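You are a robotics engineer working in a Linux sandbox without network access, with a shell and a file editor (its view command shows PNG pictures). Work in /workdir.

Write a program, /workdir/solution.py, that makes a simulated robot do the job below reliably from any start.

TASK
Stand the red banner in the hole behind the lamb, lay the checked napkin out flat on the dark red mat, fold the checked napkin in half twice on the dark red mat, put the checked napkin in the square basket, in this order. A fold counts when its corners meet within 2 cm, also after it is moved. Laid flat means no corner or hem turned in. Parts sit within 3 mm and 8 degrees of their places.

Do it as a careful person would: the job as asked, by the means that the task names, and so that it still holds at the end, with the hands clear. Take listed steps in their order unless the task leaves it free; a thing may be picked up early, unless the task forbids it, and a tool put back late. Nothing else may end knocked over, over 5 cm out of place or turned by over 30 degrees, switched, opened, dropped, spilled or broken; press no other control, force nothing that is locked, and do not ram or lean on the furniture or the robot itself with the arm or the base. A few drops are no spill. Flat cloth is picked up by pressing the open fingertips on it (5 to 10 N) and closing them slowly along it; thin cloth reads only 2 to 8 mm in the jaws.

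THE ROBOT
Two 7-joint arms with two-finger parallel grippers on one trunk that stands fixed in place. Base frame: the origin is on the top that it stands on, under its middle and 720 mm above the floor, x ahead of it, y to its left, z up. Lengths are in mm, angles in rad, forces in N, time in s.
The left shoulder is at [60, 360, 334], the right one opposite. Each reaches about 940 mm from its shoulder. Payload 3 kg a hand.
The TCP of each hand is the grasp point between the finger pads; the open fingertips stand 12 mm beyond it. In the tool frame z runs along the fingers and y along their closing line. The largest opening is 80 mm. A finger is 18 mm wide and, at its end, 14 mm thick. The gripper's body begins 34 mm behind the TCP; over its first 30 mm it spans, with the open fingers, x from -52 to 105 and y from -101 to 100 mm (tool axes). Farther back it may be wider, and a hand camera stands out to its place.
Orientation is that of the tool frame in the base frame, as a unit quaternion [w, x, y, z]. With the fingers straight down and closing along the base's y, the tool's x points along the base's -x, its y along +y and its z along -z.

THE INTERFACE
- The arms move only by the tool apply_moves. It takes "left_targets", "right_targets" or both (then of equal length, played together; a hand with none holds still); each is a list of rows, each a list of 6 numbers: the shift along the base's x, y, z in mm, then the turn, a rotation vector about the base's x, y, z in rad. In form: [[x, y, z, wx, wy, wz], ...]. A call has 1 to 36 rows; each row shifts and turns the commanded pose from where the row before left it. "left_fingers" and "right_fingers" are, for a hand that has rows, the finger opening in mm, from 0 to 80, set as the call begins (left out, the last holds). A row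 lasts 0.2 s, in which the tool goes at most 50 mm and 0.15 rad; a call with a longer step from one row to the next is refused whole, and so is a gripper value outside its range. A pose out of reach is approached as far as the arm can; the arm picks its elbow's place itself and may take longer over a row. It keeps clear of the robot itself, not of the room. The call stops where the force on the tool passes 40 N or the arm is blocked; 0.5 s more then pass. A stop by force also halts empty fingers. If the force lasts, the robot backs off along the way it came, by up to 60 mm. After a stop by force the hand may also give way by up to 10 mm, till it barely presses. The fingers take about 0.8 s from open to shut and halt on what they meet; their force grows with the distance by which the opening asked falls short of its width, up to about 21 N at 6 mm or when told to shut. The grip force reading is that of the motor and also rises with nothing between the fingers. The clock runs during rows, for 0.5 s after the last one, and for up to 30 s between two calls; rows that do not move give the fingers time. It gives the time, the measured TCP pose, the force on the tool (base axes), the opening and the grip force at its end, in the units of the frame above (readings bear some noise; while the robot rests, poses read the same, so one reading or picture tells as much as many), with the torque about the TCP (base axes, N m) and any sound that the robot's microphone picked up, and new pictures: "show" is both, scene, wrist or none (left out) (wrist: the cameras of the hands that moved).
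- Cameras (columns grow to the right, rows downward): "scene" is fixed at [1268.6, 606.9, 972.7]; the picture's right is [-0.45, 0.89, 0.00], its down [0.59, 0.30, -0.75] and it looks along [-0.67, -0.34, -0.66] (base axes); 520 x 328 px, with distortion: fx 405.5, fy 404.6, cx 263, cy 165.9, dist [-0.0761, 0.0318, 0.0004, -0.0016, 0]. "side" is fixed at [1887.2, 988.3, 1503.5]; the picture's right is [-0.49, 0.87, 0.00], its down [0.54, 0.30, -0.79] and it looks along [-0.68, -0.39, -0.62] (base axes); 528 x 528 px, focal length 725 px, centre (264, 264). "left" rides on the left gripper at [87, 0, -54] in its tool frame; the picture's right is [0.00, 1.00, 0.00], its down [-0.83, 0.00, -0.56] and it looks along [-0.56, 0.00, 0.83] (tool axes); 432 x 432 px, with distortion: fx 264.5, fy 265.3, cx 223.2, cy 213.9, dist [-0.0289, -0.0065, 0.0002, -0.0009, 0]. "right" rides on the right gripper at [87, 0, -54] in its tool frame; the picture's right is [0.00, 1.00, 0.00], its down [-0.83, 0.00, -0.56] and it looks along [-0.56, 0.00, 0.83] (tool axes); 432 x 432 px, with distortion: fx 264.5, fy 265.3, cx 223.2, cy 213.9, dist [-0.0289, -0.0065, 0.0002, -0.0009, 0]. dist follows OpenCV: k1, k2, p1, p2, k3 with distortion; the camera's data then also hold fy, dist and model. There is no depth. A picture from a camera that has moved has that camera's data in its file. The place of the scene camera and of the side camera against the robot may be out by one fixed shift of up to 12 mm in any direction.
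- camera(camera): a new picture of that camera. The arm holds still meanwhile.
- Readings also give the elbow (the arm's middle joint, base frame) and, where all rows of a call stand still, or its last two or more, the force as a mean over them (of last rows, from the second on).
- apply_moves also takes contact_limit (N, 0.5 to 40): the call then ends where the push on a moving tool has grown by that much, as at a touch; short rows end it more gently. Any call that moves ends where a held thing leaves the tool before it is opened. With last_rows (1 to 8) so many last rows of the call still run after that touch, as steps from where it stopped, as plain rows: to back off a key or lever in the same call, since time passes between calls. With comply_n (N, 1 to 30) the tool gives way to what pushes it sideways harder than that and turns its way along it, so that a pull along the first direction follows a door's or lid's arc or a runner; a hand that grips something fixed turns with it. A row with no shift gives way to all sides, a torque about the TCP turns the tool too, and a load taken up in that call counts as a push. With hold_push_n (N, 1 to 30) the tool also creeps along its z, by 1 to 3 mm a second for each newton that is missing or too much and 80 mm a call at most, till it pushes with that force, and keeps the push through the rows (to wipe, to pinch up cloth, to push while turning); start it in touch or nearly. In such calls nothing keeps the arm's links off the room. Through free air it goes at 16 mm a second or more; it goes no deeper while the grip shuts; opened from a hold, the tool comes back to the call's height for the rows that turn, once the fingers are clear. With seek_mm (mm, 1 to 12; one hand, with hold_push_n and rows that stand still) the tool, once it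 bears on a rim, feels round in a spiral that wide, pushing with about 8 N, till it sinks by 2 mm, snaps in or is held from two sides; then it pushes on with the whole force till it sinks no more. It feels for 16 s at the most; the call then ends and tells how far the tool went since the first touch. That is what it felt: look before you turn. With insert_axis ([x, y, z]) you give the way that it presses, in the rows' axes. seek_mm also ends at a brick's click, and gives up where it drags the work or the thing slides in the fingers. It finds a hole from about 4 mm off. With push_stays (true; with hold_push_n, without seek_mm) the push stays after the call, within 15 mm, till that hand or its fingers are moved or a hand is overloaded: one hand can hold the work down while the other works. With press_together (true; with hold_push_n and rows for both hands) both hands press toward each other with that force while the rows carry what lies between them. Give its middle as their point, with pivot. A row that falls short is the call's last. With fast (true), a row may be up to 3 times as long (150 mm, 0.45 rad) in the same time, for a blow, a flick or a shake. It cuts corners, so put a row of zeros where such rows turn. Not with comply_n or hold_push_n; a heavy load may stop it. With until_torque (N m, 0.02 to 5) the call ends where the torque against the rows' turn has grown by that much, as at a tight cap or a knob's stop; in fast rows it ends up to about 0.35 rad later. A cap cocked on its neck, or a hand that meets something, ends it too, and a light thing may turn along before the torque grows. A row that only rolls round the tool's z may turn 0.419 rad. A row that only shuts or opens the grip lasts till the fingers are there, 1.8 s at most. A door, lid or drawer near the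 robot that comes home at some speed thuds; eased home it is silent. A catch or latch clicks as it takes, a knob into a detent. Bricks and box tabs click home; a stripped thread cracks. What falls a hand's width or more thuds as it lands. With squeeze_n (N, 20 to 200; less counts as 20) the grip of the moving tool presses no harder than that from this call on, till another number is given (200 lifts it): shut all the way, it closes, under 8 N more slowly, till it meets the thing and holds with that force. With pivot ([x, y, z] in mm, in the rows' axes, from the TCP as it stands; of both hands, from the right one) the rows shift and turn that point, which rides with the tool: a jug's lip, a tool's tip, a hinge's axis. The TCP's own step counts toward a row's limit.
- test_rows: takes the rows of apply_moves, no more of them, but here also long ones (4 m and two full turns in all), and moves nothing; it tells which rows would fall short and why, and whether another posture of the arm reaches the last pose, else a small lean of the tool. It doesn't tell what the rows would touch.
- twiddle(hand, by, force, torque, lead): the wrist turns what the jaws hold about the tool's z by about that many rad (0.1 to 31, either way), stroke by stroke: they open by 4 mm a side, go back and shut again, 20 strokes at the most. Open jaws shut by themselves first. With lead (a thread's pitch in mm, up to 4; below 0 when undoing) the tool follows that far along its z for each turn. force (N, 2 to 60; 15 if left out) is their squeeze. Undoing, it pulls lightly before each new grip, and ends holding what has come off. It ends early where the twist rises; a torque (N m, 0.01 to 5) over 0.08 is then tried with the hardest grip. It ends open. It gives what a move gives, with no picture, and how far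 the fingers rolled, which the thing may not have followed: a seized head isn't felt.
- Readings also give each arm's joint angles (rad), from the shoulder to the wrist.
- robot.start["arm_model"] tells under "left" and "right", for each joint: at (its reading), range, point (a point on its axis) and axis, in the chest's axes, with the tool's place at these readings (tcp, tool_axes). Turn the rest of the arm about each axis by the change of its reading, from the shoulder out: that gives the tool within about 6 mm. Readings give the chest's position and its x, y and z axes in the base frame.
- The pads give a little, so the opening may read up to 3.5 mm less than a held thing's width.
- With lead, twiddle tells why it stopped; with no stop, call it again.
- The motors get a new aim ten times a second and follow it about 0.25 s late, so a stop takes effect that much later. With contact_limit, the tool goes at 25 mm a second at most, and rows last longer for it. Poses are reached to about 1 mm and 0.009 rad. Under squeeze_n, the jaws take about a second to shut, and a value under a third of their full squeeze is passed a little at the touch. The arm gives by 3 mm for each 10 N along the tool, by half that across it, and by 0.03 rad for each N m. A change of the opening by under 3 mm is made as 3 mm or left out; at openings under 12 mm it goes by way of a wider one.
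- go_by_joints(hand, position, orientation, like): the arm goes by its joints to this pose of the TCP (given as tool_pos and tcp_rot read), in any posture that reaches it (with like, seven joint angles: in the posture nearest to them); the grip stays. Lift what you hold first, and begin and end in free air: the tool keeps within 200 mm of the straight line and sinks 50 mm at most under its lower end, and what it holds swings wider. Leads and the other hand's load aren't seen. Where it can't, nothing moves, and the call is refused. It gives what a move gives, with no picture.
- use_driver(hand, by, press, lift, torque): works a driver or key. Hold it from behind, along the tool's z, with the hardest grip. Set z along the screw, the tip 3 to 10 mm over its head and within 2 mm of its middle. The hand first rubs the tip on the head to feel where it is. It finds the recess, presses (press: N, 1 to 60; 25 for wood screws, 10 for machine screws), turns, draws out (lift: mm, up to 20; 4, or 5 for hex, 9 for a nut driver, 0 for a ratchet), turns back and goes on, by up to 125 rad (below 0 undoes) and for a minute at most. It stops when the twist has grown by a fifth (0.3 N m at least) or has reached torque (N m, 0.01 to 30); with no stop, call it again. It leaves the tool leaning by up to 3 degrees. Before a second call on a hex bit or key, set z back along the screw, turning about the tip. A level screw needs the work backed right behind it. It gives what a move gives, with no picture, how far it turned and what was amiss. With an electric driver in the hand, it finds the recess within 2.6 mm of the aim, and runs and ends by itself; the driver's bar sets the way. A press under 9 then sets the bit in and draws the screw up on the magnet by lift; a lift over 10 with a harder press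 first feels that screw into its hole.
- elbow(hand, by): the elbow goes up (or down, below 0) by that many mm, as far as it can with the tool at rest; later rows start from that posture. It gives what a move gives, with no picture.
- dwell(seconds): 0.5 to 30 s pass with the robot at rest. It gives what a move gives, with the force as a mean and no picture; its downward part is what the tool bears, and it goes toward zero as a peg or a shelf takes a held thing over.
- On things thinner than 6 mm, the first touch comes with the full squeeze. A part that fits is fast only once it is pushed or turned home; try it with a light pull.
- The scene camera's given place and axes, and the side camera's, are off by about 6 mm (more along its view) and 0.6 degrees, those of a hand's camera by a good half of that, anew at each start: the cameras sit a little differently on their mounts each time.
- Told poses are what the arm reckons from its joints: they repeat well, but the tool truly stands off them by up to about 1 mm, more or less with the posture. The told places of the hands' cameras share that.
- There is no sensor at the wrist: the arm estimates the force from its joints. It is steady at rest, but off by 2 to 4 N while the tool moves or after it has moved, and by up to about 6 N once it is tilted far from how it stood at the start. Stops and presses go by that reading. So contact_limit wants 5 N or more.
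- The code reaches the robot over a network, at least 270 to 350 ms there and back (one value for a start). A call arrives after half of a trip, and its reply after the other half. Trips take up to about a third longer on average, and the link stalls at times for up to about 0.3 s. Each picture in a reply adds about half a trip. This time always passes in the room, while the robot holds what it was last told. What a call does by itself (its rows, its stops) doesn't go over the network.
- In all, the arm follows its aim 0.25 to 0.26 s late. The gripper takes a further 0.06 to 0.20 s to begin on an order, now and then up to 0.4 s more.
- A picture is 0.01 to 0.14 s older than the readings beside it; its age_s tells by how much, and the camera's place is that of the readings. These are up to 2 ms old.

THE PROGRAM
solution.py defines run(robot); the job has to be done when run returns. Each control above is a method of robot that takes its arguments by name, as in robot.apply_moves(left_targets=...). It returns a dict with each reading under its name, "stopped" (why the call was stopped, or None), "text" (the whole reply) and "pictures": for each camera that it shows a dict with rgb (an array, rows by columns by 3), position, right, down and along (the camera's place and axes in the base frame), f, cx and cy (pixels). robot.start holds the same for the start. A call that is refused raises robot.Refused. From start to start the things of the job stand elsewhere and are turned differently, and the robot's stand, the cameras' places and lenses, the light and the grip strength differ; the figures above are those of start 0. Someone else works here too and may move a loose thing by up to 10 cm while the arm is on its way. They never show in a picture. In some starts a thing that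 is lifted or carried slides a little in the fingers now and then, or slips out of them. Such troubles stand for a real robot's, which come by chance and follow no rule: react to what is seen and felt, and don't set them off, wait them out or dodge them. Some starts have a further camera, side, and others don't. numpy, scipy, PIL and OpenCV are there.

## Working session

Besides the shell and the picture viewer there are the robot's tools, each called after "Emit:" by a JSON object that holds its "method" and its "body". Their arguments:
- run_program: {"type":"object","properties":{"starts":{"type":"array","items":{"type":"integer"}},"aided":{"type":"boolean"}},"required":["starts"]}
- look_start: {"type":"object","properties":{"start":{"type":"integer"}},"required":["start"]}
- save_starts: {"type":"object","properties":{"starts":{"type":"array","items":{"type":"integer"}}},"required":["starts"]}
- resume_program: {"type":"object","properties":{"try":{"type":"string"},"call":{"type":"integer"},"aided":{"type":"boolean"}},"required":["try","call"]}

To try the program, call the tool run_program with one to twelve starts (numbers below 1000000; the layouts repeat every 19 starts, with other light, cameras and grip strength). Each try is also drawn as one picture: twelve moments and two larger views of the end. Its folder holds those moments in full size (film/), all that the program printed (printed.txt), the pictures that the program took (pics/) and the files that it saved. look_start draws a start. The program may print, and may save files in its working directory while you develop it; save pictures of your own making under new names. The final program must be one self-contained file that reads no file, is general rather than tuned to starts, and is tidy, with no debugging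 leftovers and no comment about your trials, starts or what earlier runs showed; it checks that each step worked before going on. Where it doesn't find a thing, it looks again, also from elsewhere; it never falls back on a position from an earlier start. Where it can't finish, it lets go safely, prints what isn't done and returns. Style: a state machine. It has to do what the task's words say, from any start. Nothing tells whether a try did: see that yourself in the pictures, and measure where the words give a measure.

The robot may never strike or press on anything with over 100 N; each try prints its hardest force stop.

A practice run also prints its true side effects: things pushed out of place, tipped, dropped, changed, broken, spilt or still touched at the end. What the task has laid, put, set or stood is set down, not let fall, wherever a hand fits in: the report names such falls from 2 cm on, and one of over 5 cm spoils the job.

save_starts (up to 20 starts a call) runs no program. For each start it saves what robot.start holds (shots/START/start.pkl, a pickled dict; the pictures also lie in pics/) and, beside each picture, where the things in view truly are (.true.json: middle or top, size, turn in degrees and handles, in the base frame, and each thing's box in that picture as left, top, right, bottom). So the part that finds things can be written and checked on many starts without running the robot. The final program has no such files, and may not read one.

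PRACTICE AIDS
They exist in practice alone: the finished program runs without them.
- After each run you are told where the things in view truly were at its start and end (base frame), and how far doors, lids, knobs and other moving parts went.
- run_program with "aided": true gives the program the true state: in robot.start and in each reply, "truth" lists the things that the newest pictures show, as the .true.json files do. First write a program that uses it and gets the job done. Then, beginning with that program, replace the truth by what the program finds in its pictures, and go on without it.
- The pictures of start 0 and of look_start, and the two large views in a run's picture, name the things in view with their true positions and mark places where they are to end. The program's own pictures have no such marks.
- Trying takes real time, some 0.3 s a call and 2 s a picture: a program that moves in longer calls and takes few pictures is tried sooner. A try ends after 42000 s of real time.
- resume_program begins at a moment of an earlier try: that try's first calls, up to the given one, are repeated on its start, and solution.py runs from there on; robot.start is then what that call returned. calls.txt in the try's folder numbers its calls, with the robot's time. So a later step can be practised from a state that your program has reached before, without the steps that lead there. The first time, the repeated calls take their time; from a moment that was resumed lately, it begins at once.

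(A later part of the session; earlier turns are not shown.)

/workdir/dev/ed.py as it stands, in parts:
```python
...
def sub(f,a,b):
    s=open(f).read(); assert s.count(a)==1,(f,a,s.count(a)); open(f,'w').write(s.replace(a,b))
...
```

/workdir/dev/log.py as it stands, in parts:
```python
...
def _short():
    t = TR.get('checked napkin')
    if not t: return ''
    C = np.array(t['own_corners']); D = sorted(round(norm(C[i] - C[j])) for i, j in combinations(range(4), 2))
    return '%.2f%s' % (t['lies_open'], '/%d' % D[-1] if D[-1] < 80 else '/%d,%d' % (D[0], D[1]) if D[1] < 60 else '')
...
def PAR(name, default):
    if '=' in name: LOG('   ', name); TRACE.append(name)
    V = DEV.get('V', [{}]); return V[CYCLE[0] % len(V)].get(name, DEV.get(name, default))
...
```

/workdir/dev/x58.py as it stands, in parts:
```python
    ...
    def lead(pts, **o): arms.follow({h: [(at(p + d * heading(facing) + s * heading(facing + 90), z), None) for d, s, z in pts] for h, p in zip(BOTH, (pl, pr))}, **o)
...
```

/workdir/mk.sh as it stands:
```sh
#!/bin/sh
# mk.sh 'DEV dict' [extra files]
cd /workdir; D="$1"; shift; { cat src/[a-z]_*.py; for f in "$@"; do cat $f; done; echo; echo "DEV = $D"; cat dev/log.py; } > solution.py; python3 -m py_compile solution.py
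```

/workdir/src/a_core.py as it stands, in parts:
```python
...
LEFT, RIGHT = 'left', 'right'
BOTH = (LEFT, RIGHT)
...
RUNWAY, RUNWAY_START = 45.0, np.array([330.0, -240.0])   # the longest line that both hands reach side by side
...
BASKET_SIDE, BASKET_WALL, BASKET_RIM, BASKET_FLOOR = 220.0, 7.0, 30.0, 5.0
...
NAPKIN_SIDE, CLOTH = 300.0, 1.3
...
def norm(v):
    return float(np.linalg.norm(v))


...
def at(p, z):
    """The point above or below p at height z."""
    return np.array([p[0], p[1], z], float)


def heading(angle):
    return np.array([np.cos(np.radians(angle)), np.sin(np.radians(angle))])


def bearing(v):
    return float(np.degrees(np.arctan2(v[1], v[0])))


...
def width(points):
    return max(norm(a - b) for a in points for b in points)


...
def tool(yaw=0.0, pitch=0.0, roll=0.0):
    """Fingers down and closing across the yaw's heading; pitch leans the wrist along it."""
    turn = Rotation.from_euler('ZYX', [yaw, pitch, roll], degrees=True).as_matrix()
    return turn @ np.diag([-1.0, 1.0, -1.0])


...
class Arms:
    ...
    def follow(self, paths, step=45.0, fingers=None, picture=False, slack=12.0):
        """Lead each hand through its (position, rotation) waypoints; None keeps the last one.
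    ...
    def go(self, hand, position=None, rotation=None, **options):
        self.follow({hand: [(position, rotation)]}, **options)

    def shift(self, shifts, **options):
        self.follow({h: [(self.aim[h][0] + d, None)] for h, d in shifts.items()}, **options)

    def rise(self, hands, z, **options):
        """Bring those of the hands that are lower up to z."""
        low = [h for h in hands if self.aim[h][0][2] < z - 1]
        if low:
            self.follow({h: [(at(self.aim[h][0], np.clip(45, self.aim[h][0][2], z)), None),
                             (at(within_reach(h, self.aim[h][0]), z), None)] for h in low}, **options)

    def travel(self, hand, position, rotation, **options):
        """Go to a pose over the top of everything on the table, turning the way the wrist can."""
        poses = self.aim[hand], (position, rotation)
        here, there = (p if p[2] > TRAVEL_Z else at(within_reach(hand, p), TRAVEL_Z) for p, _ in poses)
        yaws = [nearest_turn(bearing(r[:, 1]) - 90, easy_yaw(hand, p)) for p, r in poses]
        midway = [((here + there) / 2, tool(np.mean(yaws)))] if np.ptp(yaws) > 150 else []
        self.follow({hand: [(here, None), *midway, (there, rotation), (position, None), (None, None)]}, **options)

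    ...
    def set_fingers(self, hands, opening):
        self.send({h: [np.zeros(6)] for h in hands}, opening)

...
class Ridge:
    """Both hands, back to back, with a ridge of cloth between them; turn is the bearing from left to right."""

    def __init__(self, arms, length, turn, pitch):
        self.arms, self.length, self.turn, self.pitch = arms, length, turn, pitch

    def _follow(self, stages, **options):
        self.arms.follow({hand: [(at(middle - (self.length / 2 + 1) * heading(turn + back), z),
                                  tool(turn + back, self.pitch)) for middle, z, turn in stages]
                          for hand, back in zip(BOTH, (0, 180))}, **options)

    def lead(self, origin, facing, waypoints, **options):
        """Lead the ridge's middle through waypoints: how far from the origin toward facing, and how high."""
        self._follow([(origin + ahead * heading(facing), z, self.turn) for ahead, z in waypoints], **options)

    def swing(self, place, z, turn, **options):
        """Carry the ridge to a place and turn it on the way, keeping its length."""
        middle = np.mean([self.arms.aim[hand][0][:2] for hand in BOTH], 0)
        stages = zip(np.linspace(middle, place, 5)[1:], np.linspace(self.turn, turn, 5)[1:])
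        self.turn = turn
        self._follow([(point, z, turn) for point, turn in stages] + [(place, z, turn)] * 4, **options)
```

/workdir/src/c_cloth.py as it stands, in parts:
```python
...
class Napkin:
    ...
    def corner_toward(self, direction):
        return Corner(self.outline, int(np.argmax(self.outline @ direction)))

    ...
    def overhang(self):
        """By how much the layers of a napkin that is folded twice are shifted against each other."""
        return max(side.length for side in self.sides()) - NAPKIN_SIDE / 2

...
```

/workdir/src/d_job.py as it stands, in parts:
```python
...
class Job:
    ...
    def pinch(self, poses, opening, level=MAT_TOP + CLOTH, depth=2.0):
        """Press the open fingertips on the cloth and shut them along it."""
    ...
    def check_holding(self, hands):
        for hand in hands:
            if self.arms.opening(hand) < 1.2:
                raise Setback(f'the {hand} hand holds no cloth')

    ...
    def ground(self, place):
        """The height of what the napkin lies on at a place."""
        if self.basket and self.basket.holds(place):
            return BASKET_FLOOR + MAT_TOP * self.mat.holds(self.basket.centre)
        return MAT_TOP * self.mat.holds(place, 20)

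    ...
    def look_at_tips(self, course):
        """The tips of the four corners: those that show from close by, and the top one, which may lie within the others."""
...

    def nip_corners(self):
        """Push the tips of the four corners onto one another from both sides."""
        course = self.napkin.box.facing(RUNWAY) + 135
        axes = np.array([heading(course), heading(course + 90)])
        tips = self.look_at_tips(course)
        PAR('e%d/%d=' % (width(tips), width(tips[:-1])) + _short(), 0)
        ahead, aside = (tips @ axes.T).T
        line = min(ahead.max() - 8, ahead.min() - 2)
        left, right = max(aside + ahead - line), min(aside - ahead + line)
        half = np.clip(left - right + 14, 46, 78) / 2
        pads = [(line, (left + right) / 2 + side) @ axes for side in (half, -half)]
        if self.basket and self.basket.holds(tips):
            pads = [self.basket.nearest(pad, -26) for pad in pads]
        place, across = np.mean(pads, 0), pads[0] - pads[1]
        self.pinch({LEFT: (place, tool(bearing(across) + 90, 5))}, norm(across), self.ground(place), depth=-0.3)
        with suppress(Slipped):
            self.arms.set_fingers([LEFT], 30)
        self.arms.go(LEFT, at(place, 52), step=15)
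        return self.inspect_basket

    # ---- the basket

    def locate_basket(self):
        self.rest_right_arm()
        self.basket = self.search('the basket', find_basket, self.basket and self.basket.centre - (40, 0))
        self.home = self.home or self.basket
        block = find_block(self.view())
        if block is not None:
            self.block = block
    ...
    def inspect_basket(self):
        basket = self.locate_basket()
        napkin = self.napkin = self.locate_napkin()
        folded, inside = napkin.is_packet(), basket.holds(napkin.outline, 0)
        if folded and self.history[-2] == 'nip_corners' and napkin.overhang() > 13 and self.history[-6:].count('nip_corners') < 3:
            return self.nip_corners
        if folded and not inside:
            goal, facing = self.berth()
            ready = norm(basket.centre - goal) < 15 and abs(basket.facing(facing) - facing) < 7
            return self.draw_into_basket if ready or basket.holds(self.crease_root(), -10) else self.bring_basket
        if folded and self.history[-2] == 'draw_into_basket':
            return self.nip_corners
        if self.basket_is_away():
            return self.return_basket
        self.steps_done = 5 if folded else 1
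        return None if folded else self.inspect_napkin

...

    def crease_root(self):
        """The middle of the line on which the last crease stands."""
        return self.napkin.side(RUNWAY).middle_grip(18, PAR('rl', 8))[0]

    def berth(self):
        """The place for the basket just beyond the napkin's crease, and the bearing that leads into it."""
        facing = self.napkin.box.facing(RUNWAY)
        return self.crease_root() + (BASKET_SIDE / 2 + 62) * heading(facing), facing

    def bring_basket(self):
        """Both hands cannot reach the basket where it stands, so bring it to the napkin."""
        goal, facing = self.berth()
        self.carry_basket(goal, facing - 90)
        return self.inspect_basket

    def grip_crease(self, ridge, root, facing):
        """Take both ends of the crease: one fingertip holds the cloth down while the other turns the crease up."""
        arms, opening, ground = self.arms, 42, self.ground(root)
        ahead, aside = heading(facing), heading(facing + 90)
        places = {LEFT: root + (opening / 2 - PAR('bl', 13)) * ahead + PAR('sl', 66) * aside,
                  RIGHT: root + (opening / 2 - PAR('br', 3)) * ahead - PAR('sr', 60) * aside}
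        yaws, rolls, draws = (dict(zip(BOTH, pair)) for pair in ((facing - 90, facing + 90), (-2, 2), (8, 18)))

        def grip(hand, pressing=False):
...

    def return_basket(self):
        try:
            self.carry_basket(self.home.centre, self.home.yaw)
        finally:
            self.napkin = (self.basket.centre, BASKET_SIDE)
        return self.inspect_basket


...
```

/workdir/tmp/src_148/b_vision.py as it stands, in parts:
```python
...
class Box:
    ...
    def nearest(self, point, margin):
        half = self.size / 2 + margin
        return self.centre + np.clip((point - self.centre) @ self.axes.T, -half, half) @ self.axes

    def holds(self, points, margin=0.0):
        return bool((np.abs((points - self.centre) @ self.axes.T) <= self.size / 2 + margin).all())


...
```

```bash
cd /workdir/dev; python3 nips.py 135 | grep " m " | cut -c1-150; cat nv.py; f=$(grep -l "def pat_corners" ../runs/*/solution.py | tail -1); sed -n '/    def pat_corners/,/^$/p' $f
```

```text
136:236 m Q33>35 w1.8 11,1 2,-12 -11,-24 -7,-10 => 5,6,18 1,2,3 -11,-21,0 -8,-9,0
136:237 m Q24>30 w1.8 11,0 1,-10 -7,-16 -8,-9 => 9,8,0 2,-1,0 -9,-16,1 -8,-9,0
136:238 m Q15>12 w2.0 12,1 4,-8 3,-10 5,-6 => 14,3,5 8,-1,2 4,-2,1 7,-1,0
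136:239 m Q47>32 w2.4 25,22 18,-22 17,-25 21,-20 => 29,5,0 19,-23,1 18,-26,0 22,-20,0
136:241 m Q37>40 w2.2 11,1 0,-14 -13,-28 -11,-7 => 10,9,13 4,1,3 -12,-22,0 -12,-1,1
137:248 m Q30>18 w1.7 9,-5 -1,6 2,11 -3,-15 => 8,3,5 -4,11,0 0,16,2 2,-2,4
148:251 m Q23>13 w2.2 11,-8 8,-2 3,14 0,8 => 7,-3,6 5,0,4 1,8,0 2,6,2
148:252 m Q22>10 w2.8 10,-4 6,9 3,17 1,12 => 8,-7,6 8,1,0 8,3,3 10,3,4
148:253 m Q30>11 w2.0 9,-14 6,2 2,16 1,9 => 6,-8,4 6,-3,1 2,2,0 5,2,2
148:254 m Q25>9 w3.1 11,-8 5,3 3,16 1,10 => 8,-8,3 6,-3,0 6,1,2 8,1,5
148:255 m Q18>13 w2.6 10,-3 8,5 5,14 2,13 => 7,-4,1 8,1,0 7,9,2 9,8,5
148:256 m Q22>16 w2.8 10,-3 6,6 1,18 -1,14 => 9,-7,8 7,-1,3 7,7,0 9,5,5
148:258 m Q19>17 w1.9 10,-1 6,8 5,18 3,14 => 9,-10,0 8,1,3 7,7,1 11,6,5
161:259 m Q24>13 w2.3 19,-7 12,4 11,16 5,9 => 13,-4,5 11,3,0 9,8,5 9,7,11
161:260 m Q24>13 w2.8 15,-10 11,4 9,14 3,5 => 9,-8,7 9,4,0 8,5,9 9,-4,11
161:261 m Q32>16 w3.0 20,-12 18,1 12,19 10,12 => 12,-6,10 14,-1,2 10,6,0 10,8,15
161:262 m Q21>7 w2.9 13,-10 10,0 9,11 6,6 => 5,-1,6 5,2,0 4,4,1 6,6,3
161:263 m Q21>16 w2.3 10,-11 3,9 9,10 4,4 => 5,-3,7 3,4,0 7,2,12 6,-2,15
161:264 m Q27>15 w3.9 23,-11 19,2 17,16 14,12 => 13,-3,11 13,3,1 10,7,0 12,5,2
161:265 m Q34>14 w2.6 13,-17 11,4 11,17 11,9 => 4,-3,13 8,2,1 6,4,0 10,5,4
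161:266 m Q25>24 w3.0 20,-10 17,1 13,15 11,11 => 13,-1,0 10,2,2 8,7,12 10,7,23
161:267 m Q16>14 w2.4 7,-8 0,7 7,5 4,-1 => 6,-3,5 0,2,0 8,-1,7 10,-7,6
161:268 m Q27>9 w3.6 21,-8 16,2 11,16 8,13 => 18,-4,0 13,-2,1 15,-1,6 17,0,9
# nv.py size RUN:starts ... : close views of the nips (before/after), true corners, tips, finger places
from k import *
import re
ims=[]; S=int(sys.argv[1]); sl=sys.argv[2]
for a in sys.argv[3:]:
  a=a.split(':'); run=int(a[0])
  for s in (map(int,a[1].split(',')) if len(a)>1 else starts(run)):
    k=K(run,s); L=open('/workdir/runs/%03d_start%d/log.txt'%(run,s)).read()
    calls={int(m[1]):(np.array(eval(m[2])),float(m[3])) for m in re.finditer(r'#(\d+) t\d+ l (\[.*?\]) F\[.*?\] w([\d.]+)',L)}
    sel=[(n,q) for n,st,q in k.keep if st=='nip_corners' and 'left' in q['pictures'] and 140<q['pictures']['left']['position'][2]<160]
    for n,q in eval('sel[%s]'%sl):
        v=View(q,k.white,k.err); t=thing(q,'checked napkin'); C=np.array(t['own_corners'])
        P=Plan(v,at(C.mean(0),C[:,2].min()),80,1/3); im=u8(P.rgb*0.9); px=lambda p: tuple(((p[:2]-P.low)*3).astype(int).tolist())
        for p,col in zip(C,((0,255,0),(0,0,255),(0,255,255),(255,255,0))): cv2.circle(im,px(p),5,col,-1)
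        y=v.tool_rotation[:2,1]; y/=norm(y); x=left_of(y)
        low=[calls[c] for c in range(n+1,n+4) if c in calls and calls[c][0][2]<30 and calls[c][1]>20]
        if low:
            p,w=low[0]
            for sg in (1,-1): cv2.polylines(im,[np.array([px(p[:2]+sg*y*b+x*c) for b,c in ((w/2,-9),(w/2,9),(w/2+14,9),(w/2+14,-9))])],True,(255,0,255),2)
        im=cv2.warpAffine(im[::-1].copy(),cv2.getRotationMatrix2D((240,240),45,1),(480,480))[50:430,50:430]
        im=cv2.resize(im,(S,S),interpolation=cv2.INTER_AREA)
        cv2.putText(im,'%d:%d #%d Q%d'%(run,s,n,max(norm(p-r) for p in C for r in C)),(3,14),0,0.45,(0,255,255),1); ims.append(im)
sheet(ims,1400//(S+4))
    def pat_corners(self, place, course, yaw):
        """Pat down the four corners that the grip has left standing, from behind toward their tips."""
        arms, rotation, level = self.arms, tool(yaw, 5), self.ground(place)
        arms.follow({LEFT: [(at(place - 45 * heading(course), 66), rotation)] * 3}, fingers=14)
        pats = (45, 25), (45, 17), (45, 45), (28, 45), (28, 25), (28, 17), (28, 36), (20, 36), (10, 17), (10, 17), (14, 42)
        arms.follow({LEFT: [(at(place - behind * heading(course), level + z), None) for behind, z in pats]},
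                    step=[4 if z < 20 else 12 for _, z in pats])
```

```bash
cd /workdir; cp -r src tmp/src_161; cat dev/ed.py; cat > dev/e40.py <<'EOF'
from ed import *
sub(A, '''    """Both hands, back to back, with a ridge of cloth between them; turn is the bearing from left to right."""

    def __init__(self, arms, length, turn, pitch):
        self.arms, self.length, self.turn, self.pitch = arms, length, turn, pitch

    def _follow(self, stages, **options):
        self.arms.follow({hand: [(at(middle - (self.length / 2 + 1) * heading(turn + back), z),
                                  tool(turn + back, self.pitch)) for middle, z, turn in stages]
                          for hand, back in zip(BOTH, (0, 180))}, **options)
''', '''    """Both hands, back to back, with a ridge of cloth between them; turn is the bearing from left to right."""

    def __init__(self, arms, length, turn, pitch, splay=0.0):
        self.arms, self.length, self.turn, self.pitch, self.splay = arms, length, turn, pitch, splay

    def _follow(self, stages, **options):
        self.arms.follow({hand: [(at(middle + side * (self.length / 2 + 1) * heading(turn), z),
                                  tool(turn + yaw, self.pitch)) for middle, z, turn in stages]
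                          for hand, side, yaw in ((LEFT, -1, self.splay), (RIGHT, 1, 180 - self.splay))}, **options)
''')
s = open(D).read()
a = s.index('    def nip_corners(self):'); b = s.index('    # ---- the basket')
s = s[:a] + '''    def gather_tips(self):
        """Shut the left hand on the tips of the four corners from both sides; returns its rotation."""
        course = self.napkin.box.facing(RUNWAY) + 135
        axes = np.array([heading(course), heading(course + 90)])
        tips = self.look_at_tips(course)
        PAR('e%d/%d=' % (width(tips), width(tips[:-1])) + _short(), 0)
        ahead, aside = (tips @ axes.T).T
        line = np.clip(ahead.min() - 2, ahead.max() - PAR('deepest', 18), ahead.max() - 8)
        left, right = max(aside + ahead - line), min(aside - ahead + line)
        half = np.clip(left - right + 14, 46, 78) / 2
        pads = [(line, (left + right) / 2 + side) @ axes for side in (half, -half)]
        if self.basket and self.basket.holds(tips):
            pads = [self.basket.nearest(pad, -26) for pad in pads]
        place, across = np.mean(pads, 0), pads[0] - pads[1]
        rotation = tool(bearing(across) + 90, 5)
        self.pinch({LEFT: (place, rotation)}, norm(across), self.ground(place), depth=-0.3)
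        return place, rotation

    def release_tips(self):
        with suppress(Slipped):
            self.arms.set_fingers([LEFT], 28)
        self.arms.rise([LEFT], 55, step=15)

    def nip_corners(self):
        """Push the tips of the four corners onto one another."""
        self.gather_tips()
        self.release_tips()
        return self.inspect_basket

''' + s[b:]
a = s.index('    def crease_root(self):'); b = s.index('    def bring_basket')
s = s[:a] + '''    def berth(self):
        """The place for the basket just beyond the napkin's crease, and the bearing that leads into it."""
        facing = self.napkin.box.facing(RUNWAY)
        return self.napkin.box.centre + (NAPKIN_SIDE / 4 + 32 + BASKET_SIDE / 2) * heading(facing), facing

''' + s[b:]
a = s.index('    def grip_crease'); b = s.index('    def return_basket')
s = s[:a] + '''    def take_open_edge(self):
        """Gather both ends of the edge opposite the crease and lift the napkin by it."""
        arms, facing = self.arms, self.napkin.box.facing(RUNWAY)
        right = self.napkin.corner_toward(heading(facing - 135)).point + 14 * heading(facing + 45)
        left, _ = self.gather_tips()
        arms.follow({LEFT: [(at(left, 22), None), (at(left, 24), tool(facing - 75, -23))]}, step=5)
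        self.check_holding([LEFT])
        rotation = tool(facing + 45, -12)
        arms.travel(RIGHT, at(right + 40 * heading(facing - 90), 90), rotation)
        self.pinch({RIGHT: (right, rotation)}, 56, self.ground(right), depth=-0.3)
        arms.rise([RIGHT], 22, step=5)
        ridge = Ridge(arms, norm(right - left) - 5, bearing(right - left), -20, splay=25)
        ridge.lead((left + right) / 2, facing, [(0, 26), (0, 34)], step=5)
        self.check_holding(BOTH)
        ridge.lead((left + right) / 2, facing, [(20, 90), (80, 160), (140, 205)], step=12)
        self.check_holding(BOTH)
        return ridge

    def draw_into_basket(self):
        """Hanging from its open edge the napkin keeps its corners together; lay it in that way, crease first."""
        arms, basket = self.arms, self.basket
        ridge = self.take_open_edge()
        facing = basket.facing(ridge.turn + 90)
        ridge.turn = facing - 90
        ridge.lead(basket.centre, facing, [(75, 205), (80, 175), (80, 175), (70, 155), (20, 125), (-32, 85), (-57, 45),
                                           (-62, 24)], step=[12, 12, 12, 8, 8, 8, 8, 4])
        with suppress(Slipped):
            arms.set_fingers([RIGHT], 24)
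        arms.rise([RIGHT], 100)
        arms.shift({RIGHT: at(80 * heading(ridge.turn), 50)})
        arms.go(LEFT, at(arms.aim[LEFT][0], 23), tool(facing - 45, 5))
        self.release_tips()
        self.napkin = (basket.centre, BASKET_SIDE)
        return self.inspect_basket

''' + s[b:]
s = s.replace('''            ready = norm(basket.centre - goal) < 15 and abs(basket.facing(facing) - facing) < 7
            return self.draw_into_basket if ready or basket.holds(self.crease_root(), -10) else self.bring_basket
        if folded and self.history[-2] == 'draw_into_basket':
            return self.nip_corners
''', '''            ready = norm(basket.centre - goal) < 25 and abs(basket.facing(facing) - facing) < 12
            return self.draw_into_basket if ready or basket.holds(napkin.box.centre, 70) else self.bring_basket
''')
s = s.replace("""        if folded and self.history[-2] == 'nip_corners' and napkin.overhang() > 13 and self.history[-6:].count('nip_corners') < 3:
            return self.nip_corners
""", """        if folded and self.history[-2] in ('nip_corners', 'draw_into_basket'):
            tips = self.look_at_tips(napkin.box.facing(RUNWAY) + 135)
            PAR('c%d/%d=' % (width(tips), width(tips[:-1])), 0)
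""")
open(D, 'w').write(s)
EOF
cd dev; PYTHONPATH=. python3 e40.py; cd ..; ./mk.sh "{'stop':{'shake_out_napkin':1,'open_napkin':1,'spread_napkin':3,'draw_into_basket':3}}"
```

```text
A,B,C,D=('/workdir/src/'+n for n in ('a_core.py','b_vision.py','c_cloth.py','d_job.py'))
def sub(f,a,b):
    s=open(f).read(); assert s.count(a)==1,(f,a,s.count(a)); open(f,'w').write(s.replace(a,b))
def span(f,a,z,b):
    s=open(f).read(); i=s.index(a); j=s.index(z,i+1); open(f,'w').write(s[:i]+b+s[j:])
```

Emit:
{"method": "run_program", "body": {"starts": [269,270,271,272,273,274,275,276], "aided": true}}

```text
start 269: the program ran to its end; ended at 453 s after 139 calls; force stops 0; side effects: none; picture: runs/167_start269/film.png
truly, at the start (base frame, mm): plaster lamb middle [225.0, 224.0, 40.0], turned 161.0 degrees; easter banner middle [430.0, 217.0, 73.0], turned -98.0 degrees; checked napkin middle [599.0, 322.0, 11.0], its own corners [[504.0, 440.0, 1.0], [507.0, 224.0, 1.0], [690.0, 192.0, 1.0], [683.0, 427.0, 1.0]], 48% lying open; dark red mat top [419.0, -157.0, 4.0], turned -89.0 degrees; square basket top [361.0, 413.0, 5.0], turned -90.0 degrees; dark red mat middle [419.0, -157.0, 2.0], turned -89.0 degrees; square basket middle [361.0, 413.0, 15.0], turned -90.0 degrees; banner block middle [433.0, 244.0, 12.0], turned -98.0 degrees; white egg middle [546.0, 742.0, 71.0], turned 0.0 degrees; dye bowl middle [290.0, 750.0, 80.0], turned 0.0 degrees; white egg middle [494.0, 794.0, 71.0], turned 0.0 degrees
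truly, at the end (base frame, mm): plaster lamb middle [225.0, 224.0, 40.0], turned 161.0 degrees; easter banner middle [287.0, 190.0, 71.0], turned -45.0 degrees; checked napkin middle [354.0, 417.0, 14.0], its own corners [[293.0, 350.0, 14.0], [287.0, 347.0, 14.0], [294.0, 343.0, 20.0], [294.0, 346.0, 6.0]], 24% lying open; dark red mat top [419.0, -157.0, 4.0], turned -89.0 degrees; square basket top [361.0, 413.0, 5.0], turned -90.0 degrees; square basket middle [361.0, 413.0, 15.0], turned -90.0 degrees; banner block middle [433.0, 243.0, 12.0], turned -97.0 degrees; small t-shirt middle [369.0, -584.0, 52.0], its own corners (two of the hem, then the upper outer ends) [[479.0, -559.0, 55.0], [476.0, -634.0, 49.0], [397.0, -651.0, 51.0], [400.0, -521.0, 52.0]], the middle of its top edge [480.0, -582.0, 51.0], 29% lying open; folded t-shirt middle [376.0, -582.0, 31.0], turned -89.0 degrees; folded t-shirt middle [387.0, -589.0, 10.0], turned -91.0 degrees; white egg middle [546.0, 742.0, 71.0], turned 0.0 degrees; dye bowl middle [290.0, 750.0, 80.0], turned 0.0 degrees; white egg middle [494.0, 794.0, 71.0], turned 0.0 degrees
find plan [0.48] fetc [0.74] spre [0.98] smoo [1.00] -3,0= fold [0.53/10,14] fold [0.27/21(-5,-6,0)(-13,-17,1)(-4,-16,13)] e22/22=0.27/21 nip_ c7/0= [0.26/16] brin [0.26/16] e6/0=0.26/16 take draw Ur c20/9= [0.25/15(-1,0,-8)(-7,-1,6)(-2,5,1)] retu Ul [0.24/14(-4,-1,-8)(-7,-1,6)(-3,6,0)] t=452 real 834

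start 270: the program ran to its end; ended at 453 s after 139 calls; force stops 0; side effects: none; picture: runs/167_start270/film.png
truly, at the start (base frame, mm): plaster lamb middle [275.0, 246.0, 40.0], turned 169.0 degrees; easter banner middle [432.0, 209.0, 73.0], turned -103.0 degrees; checked napkin middle [599.0, 322.0, 11.0], its own corners [[504.0, 440.0, 1.0], [507.0, 224.0, 1.0], [690.0, 192.0, 1.0], [683.0, 427.0, 1.0]], 48% lying open; dark red mat top [438.0, -153.0, 4.0], turned -91.0 degrees; square basket top [361.0, 413.0, 5.0], turned -90.0 degrees; square basket middle [361.0, 413.0, 15.0], turned -90.0 degrees; white egg middle [546.0, 742.0, 71.0], turned 0.0 degrees; dye bowl middle [290.0, 750.0, 80.0], turned 0.0 degrees; banner block middle [438.0, 236.0, 12.0], turned -103.0 degrees; white egg middle [494.0, 794.0, 71.0], turned 0.0 degrees; boiled egg tray middle [520.0, 820.0, 50.0], turned 90.0 degrees; white egg middle [546.0, 846.0, 71.0], turned 0.0 degrees; dark red mat middle [438.0, -153.0, 2.0], turned -91.0 degrees
truly, at the end (base frame, mm): plaster lamb middle [275.0, 247.0, 40.0], turned 169.0 degrees; easter banner middle [344.0, 228.0, 71.0], turned -21.0 degrees; checked napkin middle [350.0, 406.0, 16.0], its own corners [[279.0, 347.0, 8.0], [289.0, 335.0, 8.0], [288.0, 339.0, 7.0], [285.0, 339.0, 8.0]], 23% lying open; dark red mat top [438.0, -153.0, 4.0], turned -91.0 degrees; square basket top [358.0, 414.0, 5.0], turned -90.0 degrees; square basket middle [358.0, 414.0, 15.0], turned -90.0 degrees; banner block middle [438.0, 235.0, 12.0], turned -103.0 degrees; small t-shirt middle [369.0, -584.0, 52.0], its own corners (two of the hem, then the upper outer ends) [[479.0, -559.0, 55.0], [476.0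, -634.0, 49.0], [397.0, -651.0, 51.0], [400.0, -521.0, 52.0]], the middle of its top edge [480.0, -582.0, 51.0], 29% lying open; folded t-shirt middle [376.0, -582.0, 31.0], turned -89.0 degrees; folded t-shirt middle [387.0, -589.0, 10.0], turned -91.0 degrees; white egg middle [546.0, 742.0, 71.0], turned 0.0 degrees; dye bowl middle [290.0, 750.0, 80.0], turned 0.0 degrees; white egg middle [494.0, 794.0, 71.0], turned 0.0 degrees; dark red mat middle [438.0, -153.0, 2.0], turned -91.0 degrees
find plan [0.48] fetc [0.74] spre [1.00] smoo [1.00] -4,-0= fold [0.52/5,10] fold [0.26/31(-9,-13,0)(-14,-25,0)(-12,-29,1)] e27/27=0.26/31 nip_ c14/14= [0.26/23] brin [0.26/23] e14/14=0.26/23 take draw Ur c16/14= [0.23/14(-5,-5,-1)(-6,-8,-1)(-11,-8,-1)] retu Ul [0.23/16(-8,-6,0)(-8,-9,-1)(-12,-10,0)] t=453 real 858

start 271: the program ran to its end; ended at 469 s after 150 calls; force stops 0; side effects: none; picture: runs/167_start271/film.png
truly, at the start (base frame, mm): plaster lamb middle [269.0, 225.0, 40.0], turned 163.0 degrees; easter banner middle [439.0, 226.0, 73.0], turned -88.0 degrees; checked napkin middle [599.0, 322.0, 11.0], its own corners [[504.0, 440.0, 1.0], [507.0, 224.0, 1.0], [690.0, 192.0, 1.0], [683.0, 427.0, 1.0]], 48% lying open; dark red mat top [398.0, -149.0, 4.0], turned -90.0 degrees; square basket top [361.0, 413.0, 5.0], turned -90.0 degrees; dark red mat middle [398.0, -149.0, 2.0], turned -90.0 degrees; square basket middle [361.0, 413.0, 15.0], turned -90.0 degrees; banner block middle [438.0, 254.0, 12.0], turned -88.0 degrees; white egg middle [546.0, 742.0, 71.0], turned 0.0 degrees; white egg middle [494.0, 794.0, 71.0], turned 0.0 degrees; dye bowl middle [290.0, 750.0, 80.0], turned 0.0 degrees
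truly, at the end (base frame, mm): plaster lamb middle [269.0, 225.0, 40.0], turned 163.0 degrees; easter banner middle [335.0, 197.0, 71.0], turned -34.0 degrees; checked napkin middle [353.0, 411.0, 13.0], its own corners [[291.0, 337.0, 13.0], [296.0, 327.0, 8.0], [298.0, 334.0, 9.0], [299.0, 334.0, 6.0]], 26% lying open; dark red mat top [398.0, -149.0, 4.0], turned -90.0 degrees; square basket top [360.0, 414.0, 5.0], turned -90.0 degrees; square basket middle [360.0, 414.0, 15.0], turned -90.0 degrees; banner block middle [437.0, 253.0, 12.0], turned -87.0 degrees; small t-shirt middle [369.0, -584.0, 52.0], its own corners (two of the hem, then the upper outer ends) [[479.0, -559.0, 55.0], [476.0, -634.0, 49.0], [397.0, -651.0, 51.0], [400.0, -521.0, 52.0]], the middle of its top edge [480.0, -582.0, 51.0], 29% lying open; folded t-shirt middle [376.0, -582.0, 31.0], turned -89.0 degrees; folded t-shirt middle [387.0, -589.0, 10.0], turned -91.0 degrees; white egg middle [546.0, 742.0, 71.0], turned 0.0 degrees; dye bowl middle [290.0, 750.0, 80.0], turned 0.0 degrees; white egg middle [494.0, 794.0, 71.0], turned 0.0 degrees; boiled egg tray middle [520.0, 820.0, 50.0], turned 90.0 degrees
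return_basket: stopped in row 7 (left hand): the held thing left the tool
find plan [0.48] fetc [0.74] spre [0.99] smoo [0.99] -3,0= fold [0.52/7,10] fold Ur [0.28/26(-5,-8,1)(-15,-22,0)(-11,-21,2)] e25/25=0.28/26 nip_ c10/0= [0.26/11] brin [0.26/11] e9/0=0.26/11 take draw c13/0= [0.25/17(-1,-4,-8)(-2,-5,-8)(-14,-6,-7)] retu Ul [0.26/12(-3,-8,-7)(-3,-6,-4)(-10,-5,-5)] retu [0.26/12(-3,-8,-7)(-3,-7,-4)(-10,-5,-5)] t=469 real 853

start 272: the program ran to its end; ended at 481 s after 148 calls; force stops 0; side effects: none; picture: runs/167_start272/film.png
truly, at the start (base frame, mm): plaster lamb middle [268.0, 437.0, 40.0], turned 177.0 degrees; easter banner middle [476.0, 413.0, 73.0], turned -57.0 degrees; checked napkin middle [599.0, 522.0, 11.0], its own corners [[504.0, 640.0, 1.0], [507.0, 424.0, 1.0], [690.0, 392.0, 1.0], [683.0, 627.0, 1.0]], 48% lying open; dark red mat top [394.0, 46.0, 4.0], turned -91.0 degrees; square basket top [361.0, 613.0, 5.0], turned -90.0 degrees; dark red mat middle [394.0, 46.0, 2.0], turned -91.0 degrees; banner block middle [462.0, 436.0, 12.0], turned -57.0 degrees; square basket middle [361.0, 613.0, 15.0], turned -90.0 degrees
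truly, at the end (base frame, mm): plaster lamb middle [268.0, 437.0, 40.0], turned 176.0 degrees; easter banner middle [339.0, 441.0, 71.0], turned 15.0 degrees; checked napkin middle [354.0, 610.0, 10.0], its own corners [[284.0, 541.0, 8.0], [333.0, 590.0, 22.0], [290.0, 537.0, 8.0], [289.0, 538.0, 6.0]], 26% lying open; dark red mat top [394.0, 46.0, 4.0], turned -91.0 degrees; square basket top [361.0, 613.0, 5.0], turned -90.0 degrees; square basket middle [361.0, 613.0, 15.0], turned -90.0 degrees; banner block middle [462.0, 435.0, 12.0], turned -57.0 degrees; small t-shirt middle [369.0, -385.0, 52.0], its own corners (two of the hem, then the upper outer ends) [[479.0, -361.0, 55.0], [476.0, -435.0, 49.0], [397.0, -451.0, 51.0], [400.0, -322.0, 52.0]], the middle of its top edge [480.0, -383.0, 49.0], 29% lying open; folded t-shirt middle [376.0, -382.0, 31.0], turned -89.0 degrees; folded t-shirt middle [387.0, -389.0, 10.0], turned -91.0 degrees; white egg middle [546.0, 942.0, 71.0], turned 0.0 degrees
find plan [0.48] fetc [0.73] spre [1.00] smoo [1.00] stro [1.00] -4,1= fold [0.51/8,24] fold Ul Ur [0.28/37(-4,-9,0)(-10,-25,1)(-1,-28,25)] e27/27=0.28/37 nip_ c10/10= [0.27/69] brin [0.27/69] e10/0=0.27/69 take draw Ul c4/0= [0.26/70(-3,-4,-2)(-3,-6,1)(49,-48,14)] retu [0.26/71(-3,-5,-2)(-4,-6,0)(49,-49,14)] t=481 real 963

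start 273: the program ran to its end; ended at 463 s after 140 calls; force stops 0; side effects: none; picture: runs/167_start273/film.png
truly, at the start (base frame, mm): plaster lamb middle [273.0, 198.0, 40.0], turned 173.0 degrees; easter banner middle [403.0, 216.0, 73.0], turned -95.0 degrees; checked napkin middle [599.0, 322.0, 11.0], its own corners [[504.0, 440.0, 1.0], [507.0, 224.0, 1.0], [690.0, 192.0, 1.0], [683.0, 427.0, 1.0]], 48% lying open; dark red mat top [402.0, -154.0, 4.0], turned -90.0 degrees; square basket top [361.0, 413.0, 5.0], turned -90.0 degrees; white egg middle [546.0, 742.0, 71.0], turned 0.0 degrees; square basket middle [361.0, 413.0, 15.0], turned -90.0 degrees; white egg middle [494.0, 794.0, 71.0], turned 0.0 degrees; dye bowl middle [290.0, 750.0, 80.0], turned 0.0 degrees; banner block middle [405.0, 243.0, 12.0], turned -95.0 degrees; dark red mat middle [402.0, -154.0, 2.0], turned -90.0 degrees; boiled egg tray middle [520.0, 820.0, 50.0], turned 90.0 degrees; white egg middle [546.0, 846.0, 71.0], turned 0.0 degrees
truly, at the end (base frame, mm): plaster lamb middle [273.0, 198.0, 40.0], turned 173.0 degrees; easter banner middle [339.0, 176.0, 71.0], turned -38.0 degrees; checked napkin middle [357.0, 397.0, 14.0], its own corners [[288.0, 337.0, 11.0], [289.0, 334.0, 12.0], [294.0, 337.0, 8.0], [290.0, 337.0, 10.0]], 24% lying open; dark red mat top [402.0, -154.0, 4.0], turned -90.0 degrees; square basket top [360.0, 415.0, 5.0], turned -90.0 degrees; square basket middle [360.0, 415.0, 15.0], turned -90.0 degrees; banner block middle [404.0, 243.0, 12.0], turned -95.0 degrees; small t-shirt middle [369.0, -584.0, 52.0], its own corners (two of the hem, then the upper outer ends) [[479.0, -559.0, 55.0], [476.0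, -634.0, 49.0], [397.0, -651.0, 51.0], [400.0, -521.0, 52.0]], the middle of its top edge [480.0, -582.0, 51.0], 29% lying open; folded t-shirt middle [376.0, -582.0, 31.0], turned -89.0 degrees; folded t-shirt middle [387.0, -589.0, 10.0], turned -91.0 degrees; white egg middle [546.0, 742.0, 71.0], turned 0.0 degrees; dye bowl middle [290.0, 750.0, 80.0], turned 0.0 degrees; white egg middle [494.0, 794.0, 71.0], turned 0.0 degrees
find plan [0.48] fetc [0.75] spre [0.99] smoo [1.00] -4,0= fold [0.52/5,12] fold [0.28/25(-6,-8,1)(-13,-21,1)(-7,-23,3)] e24/24=0.28/25 nip_ c1/0= [0.27/17] brin [0.27/17] e2/0=0.27/17 take draw Ur c15/0= [0.24/7(-1,-2,-1)(-1,-6,-3)(-4,-2,0)] retu Ul [0.24/7(0,-2,-1)(0,-6,-3)(-3,-1,1)] t=462 real 889

start 274: the program ran to its end; ended at 453 s after 142 calls; force stops 1, the hardest at 136 N; side effects: none; picture: runs/167_start274/film.png
truly, at the start (base frame, mm): plaster lamb middle [288.0, 199.0, 40.0], turned 172.0 degrees; easter banner middle [464.0, 207.0, 73.0], turned -57.0 degrees; checked napkin middle [599.0, 322.0, 11.0], its own corners [[504.0, 440.0, 1.0], [507.0, 224.0, 1.0], [690.0, 192.0, 1.0], [683.0, 427.0, 1.0]], 48% lying open; dark red mat top [413.0, -155.0, 4.0], turned -89.0 degrees; square basket top [361.0, 413.0, 5.0], turned -90.0 degrees; square basket middle [361.0, 413.0, 15.0], turned -90.0 degrees; white egg middle [546.0, 742.0, 71.0], turned 0.0 degrees; dark red mat middle [413.0, -155.0, 2.0], turned -89.0 degrees; banner block middle [449.0, 230.0, 12.0], turned -57.0 degrees; white egg middle [494.0, 794.0, 71.0], turned 0.0 degrees; dye bowl middle [290.0, 750.0, 80.0], turned 0.0 degrees; boiled egg tray middle [520.0, 820.0, 50.0], turned 90.0 degrees; white egg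 middle [546.0, 846.0, 71.0], turned 0.0 degrees
truly, at the end (base frame, mm): plaster lamb middle [288.0, 199.0, 40.0], turned 172.0 degrees; easter banner middle [356.0, 179.0, 71.0], turned -31.0 degrees; checked napkin middle [358.0, 411.0, 12.0], its own corners [[295.0, 348.0, 6.0], [290.0, 341.0, 8.0], [292.0, 347.0, 8.0], [294.0, 348.0, 7.0]], 25% lying open; dark red mat top [413.0, -155.0, 4.0], turned -89.0 degrees; square basket top [361.0, 414.0, 5.0], turned -91.0 degrees; square basket middle [361.0, 414.0, 15.0], turned -91.0 degrees; banner block middle [450.0, 229.0, 12.0], turned -57.0 degrees; small t-shirt middle [369.0, -584.0, 52.0], its own corners (two of the hem, then the upper outer ends) [[479.0, -559.0, 55.0], [476.0, -634.0, 49.0], [397.0, -651.0, 51.0], [400.0, -521.0, 52.0]], the middle of its top edge [480.0, -582.0, 51.0], 29% lying open; folded t-shirt middle [376.0, -582.0, 31.0], turned -89.0 degrees; folded t-shirt middle [387.0, -589.0, 10.0], turned -91.0 degrees; white egg middle [546.0, 742.0, 71.0], turned 0.0 degrees; dye bowl middle [290.0, 750.0, 80.0], turned 0.0 degrees; white egg middle [494.0, 794.0, 71.0], turned 0.0 degrees
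smooth_napkin: stopped in row 2 (left hand): the force on the tool passed its limit at 136 N (the readings are from after the stop)
find plan [0.48] fetc [0.75] spre [1.00] smoo [1.00] -3,-0= fold [0.52/6,9] fold [0.27/24(-10,-7,0)(-19,-15,1)(-12,-13,3)] e23/23=0.27/24 nip_ c1/0= [0.27/8] brin [0.27/8] e1/0=0.27/8 take draw Ur c9/0= [0.26/9(0,1,1)(-1,4,2)(-7,6,2)] retu Ul [0.25/9(0,1,1)(-1,3,2)(-7,5,2)] t=452 real 849

start 275: the program ran to its end; ended at 461 s after 143 calls; force stops 0; side effects: none; picture: runs/167_start275/film.png
truly, at the start (base frame, mm): plaster lamb middle [278.0, 445.0, 40.0], turned 171.0 degrees; easter banner middle [438.0, 410.0, 73.0], turned -93.0 degrees; checked napkin middle [599.0, 522.0, 11.0], its own corners [[504.0, 640.0, 1.0], [507.0, 424.0, 1.0], [690.0, 392.0, 1.0], [683.0, 627.0, 1.0]], 48% lying open; dark red mat top [394.0, 48.0, 4.0], turned -92.0 degrees; square basket top [361.0, 613.0, 5.0], turned -90.0 degrees; dark red mat middle [394.0, 48.0, 2.0], turned -92.0 degrees; square basket middle [361.0, 613.0, 15.0], turned -90.0 degrees; banner block middle [439.0, 437.0, 12.0], turned -93.0 degrees
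truly, at the end (base frame, mm): plaster lamb middle [278.0, 445.0, 40.0], turned 171.0 degrees; easter banner middle [347.0, 448.0, 71.0], turned 21.0 degrees; checked napkin middle [360.0, 608.0, 13.0], its own corners [[288.0, 550.0, 15.0], [287.0, 538.0, 10.0], [295.0, 543.0, 7.0], [290.0, 542.0, 9.0]], 26% lying open; dark red mat top [394.0, 48.0, 4.0], turned -92.0 degrees; square basket top [360.0, 612.0, 5.0], turned -90.0 degrees; square basket middle [360.0, 612.0, 15.0], turned -90.0 degrees; banner block middle [439.0, 436.0, 12.0], turned -93.0 degrees; small t-shirt middle [369.0, -384.0, 52.0], its own corners (two of the hem, then the upper outer ends) [[479.0, -360.0, 55.0], [476.0, -435.0, 49.0], [397.0, -451.0, 51.0], [400.0, -322.0, 52.0]], the middle of its top edge [480.0, -382.0, 49.0], 28% lying open; folded t-shirt middle [376.0, -382.0, 31.0], turned -89.0 degrees; folded t-shirt middle [387.0, -389.0, 10.0], turned -91.0 degrees; white egg middle [546.0, 942.0, 71.0], turned 0.0 degrees; dye bowl middle [290.0, 950.0, 80.0], turned 0.0 degrees; white egg middle [494.0, 994.0, 71.0], turned 0.0 degrees; boiled egg tray middle [520.0, 1020.0, 50.0], turned 90.0 degrees
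find plan [0.48] fetc [0.74] spre [0.99] smoo [1.00] -3,0= fold [0.51/7,10] fold Ul [0.27/24(-4,-8,1)(-11,-21,1)(-8,-16,3)] e9/9=0.27/24 nip_ c16/16= [0.26/22] brin [0.26/22] e16/16=0.26/22 take draw Ul Ur c9/0= [0.26/13(-7,-1,-6)(-7,-6,-7)(-11,1,-6)] retu Ul [0.26/13(-8,-2,-6)(-7,-7,-8)(-12,1,-5)] t=461 real 936

start 276: the program ran to its end; ended at 460 s after 140 calls; force stops 0; side effects: none; picture: runs/167_start276/film.png
truly, at the start (base frame, mm): plaster lamb middle [241.0, 214.0, 40.0], turned 162.0 degrees; easter banner middle [447.0, 212.0, 73.0], turned -98.0 degrees; checked napkin middle [599.0, 322.0, 11.0], its own corners [[504.0, 440.0, 1.0], [507.0, 224.0, 1.0], [690.0, 192.0, 1.0], [683.0, 427.0, 1.0]], 48% lying open; dark red mat top [405.0, -152.0, 4.0], turned -91.0 degrees; square basket top [361.0, 413.0, 5.0], turned -90.0 degrees; square basket middle [361.0, 413.0, 15.0], turned -90.0 degrees; banner block middle [451.0, 239.0, 12.0], turned -98.0 degrees; dye bowl middle [290.0, 750.0, 80.0], turned 0.0 degrees; white egg middle [546.0, 742.0, 71.0], turned 0.0 degrees; dark red mat middle [405.0, -152.0, 2.0], turned -91.0 degrees; white egg middle [494.0, 794.0, 71.0], turned 0.0 degrees
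truly, at the end (base frame, mm): plaster lamb middle [241.0, 214.0, 40.0], turned 162.0 degrees; easter banner middle [304.0, 182.0, 71.0], turned -42.0 degrees; checked napkin middle [355.0, 408.0, 15.0], its own corners [[294.0, 346.0, 10.0], [291.0, 337.0, 7.0], [293.0, 341.0, 8.0], [294.0, 340.0, 6.0]], 24% lying open; dark red mat top [405.0, -152.0, 4.0], turned -91.0 degrees; square basket top [360.0, 413.0, 5.0], turned -90.0 degrees; square basket middle [360.0, 413.0, 15.0], turned -90.0 degrees; banner block middle [449.0, 238.0, 12.0], turned -97.0 degrees; small t-shirt middle [369.0, -584.0, 52.0], its own corners (two of the hem, then the upper outer ends) [[479.0, -559.0, 55.0], [476.0, -634.0, 49.0], [397.0, -651.0, 51.0], [400.0, -521.0, 52.0]], the middle of its top edge [480.0, -582.0, 51.0], 29% lying open; folded t-shirt middle [376.0, -582.0, 31.0], turned -89.0 degrees; folded t-shirt middle [387.0, -589.0, 10.0], turned -91.0 degrees; white egg middle [546.0, 742.0, 71.0], turned 0.0 degrees; dye bowl middle [290.0, 750.0, 80.0], turned 0.0 degrees
find plan [0.48] fetc [0.74] spre [1.00] smoo [1.00] -3,-0= fold [0.53/5,11] fold [0.27/19(-4,-6,0)(-10,-16,2)(-5,-16,3)] e19/19=0.27/19 nip_ c13/0= [0.26/9] brin [0.26/9] e13/0=0.26/9 take draw Ur c4/0= [0.24/8(-4,-1,-3)(-3,0,-1)(-7,1,-3)] retu Ul [0.24/10(-6,0,-4)(-5,1,-2)(-9,3,-3)] t=459 real 874
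```

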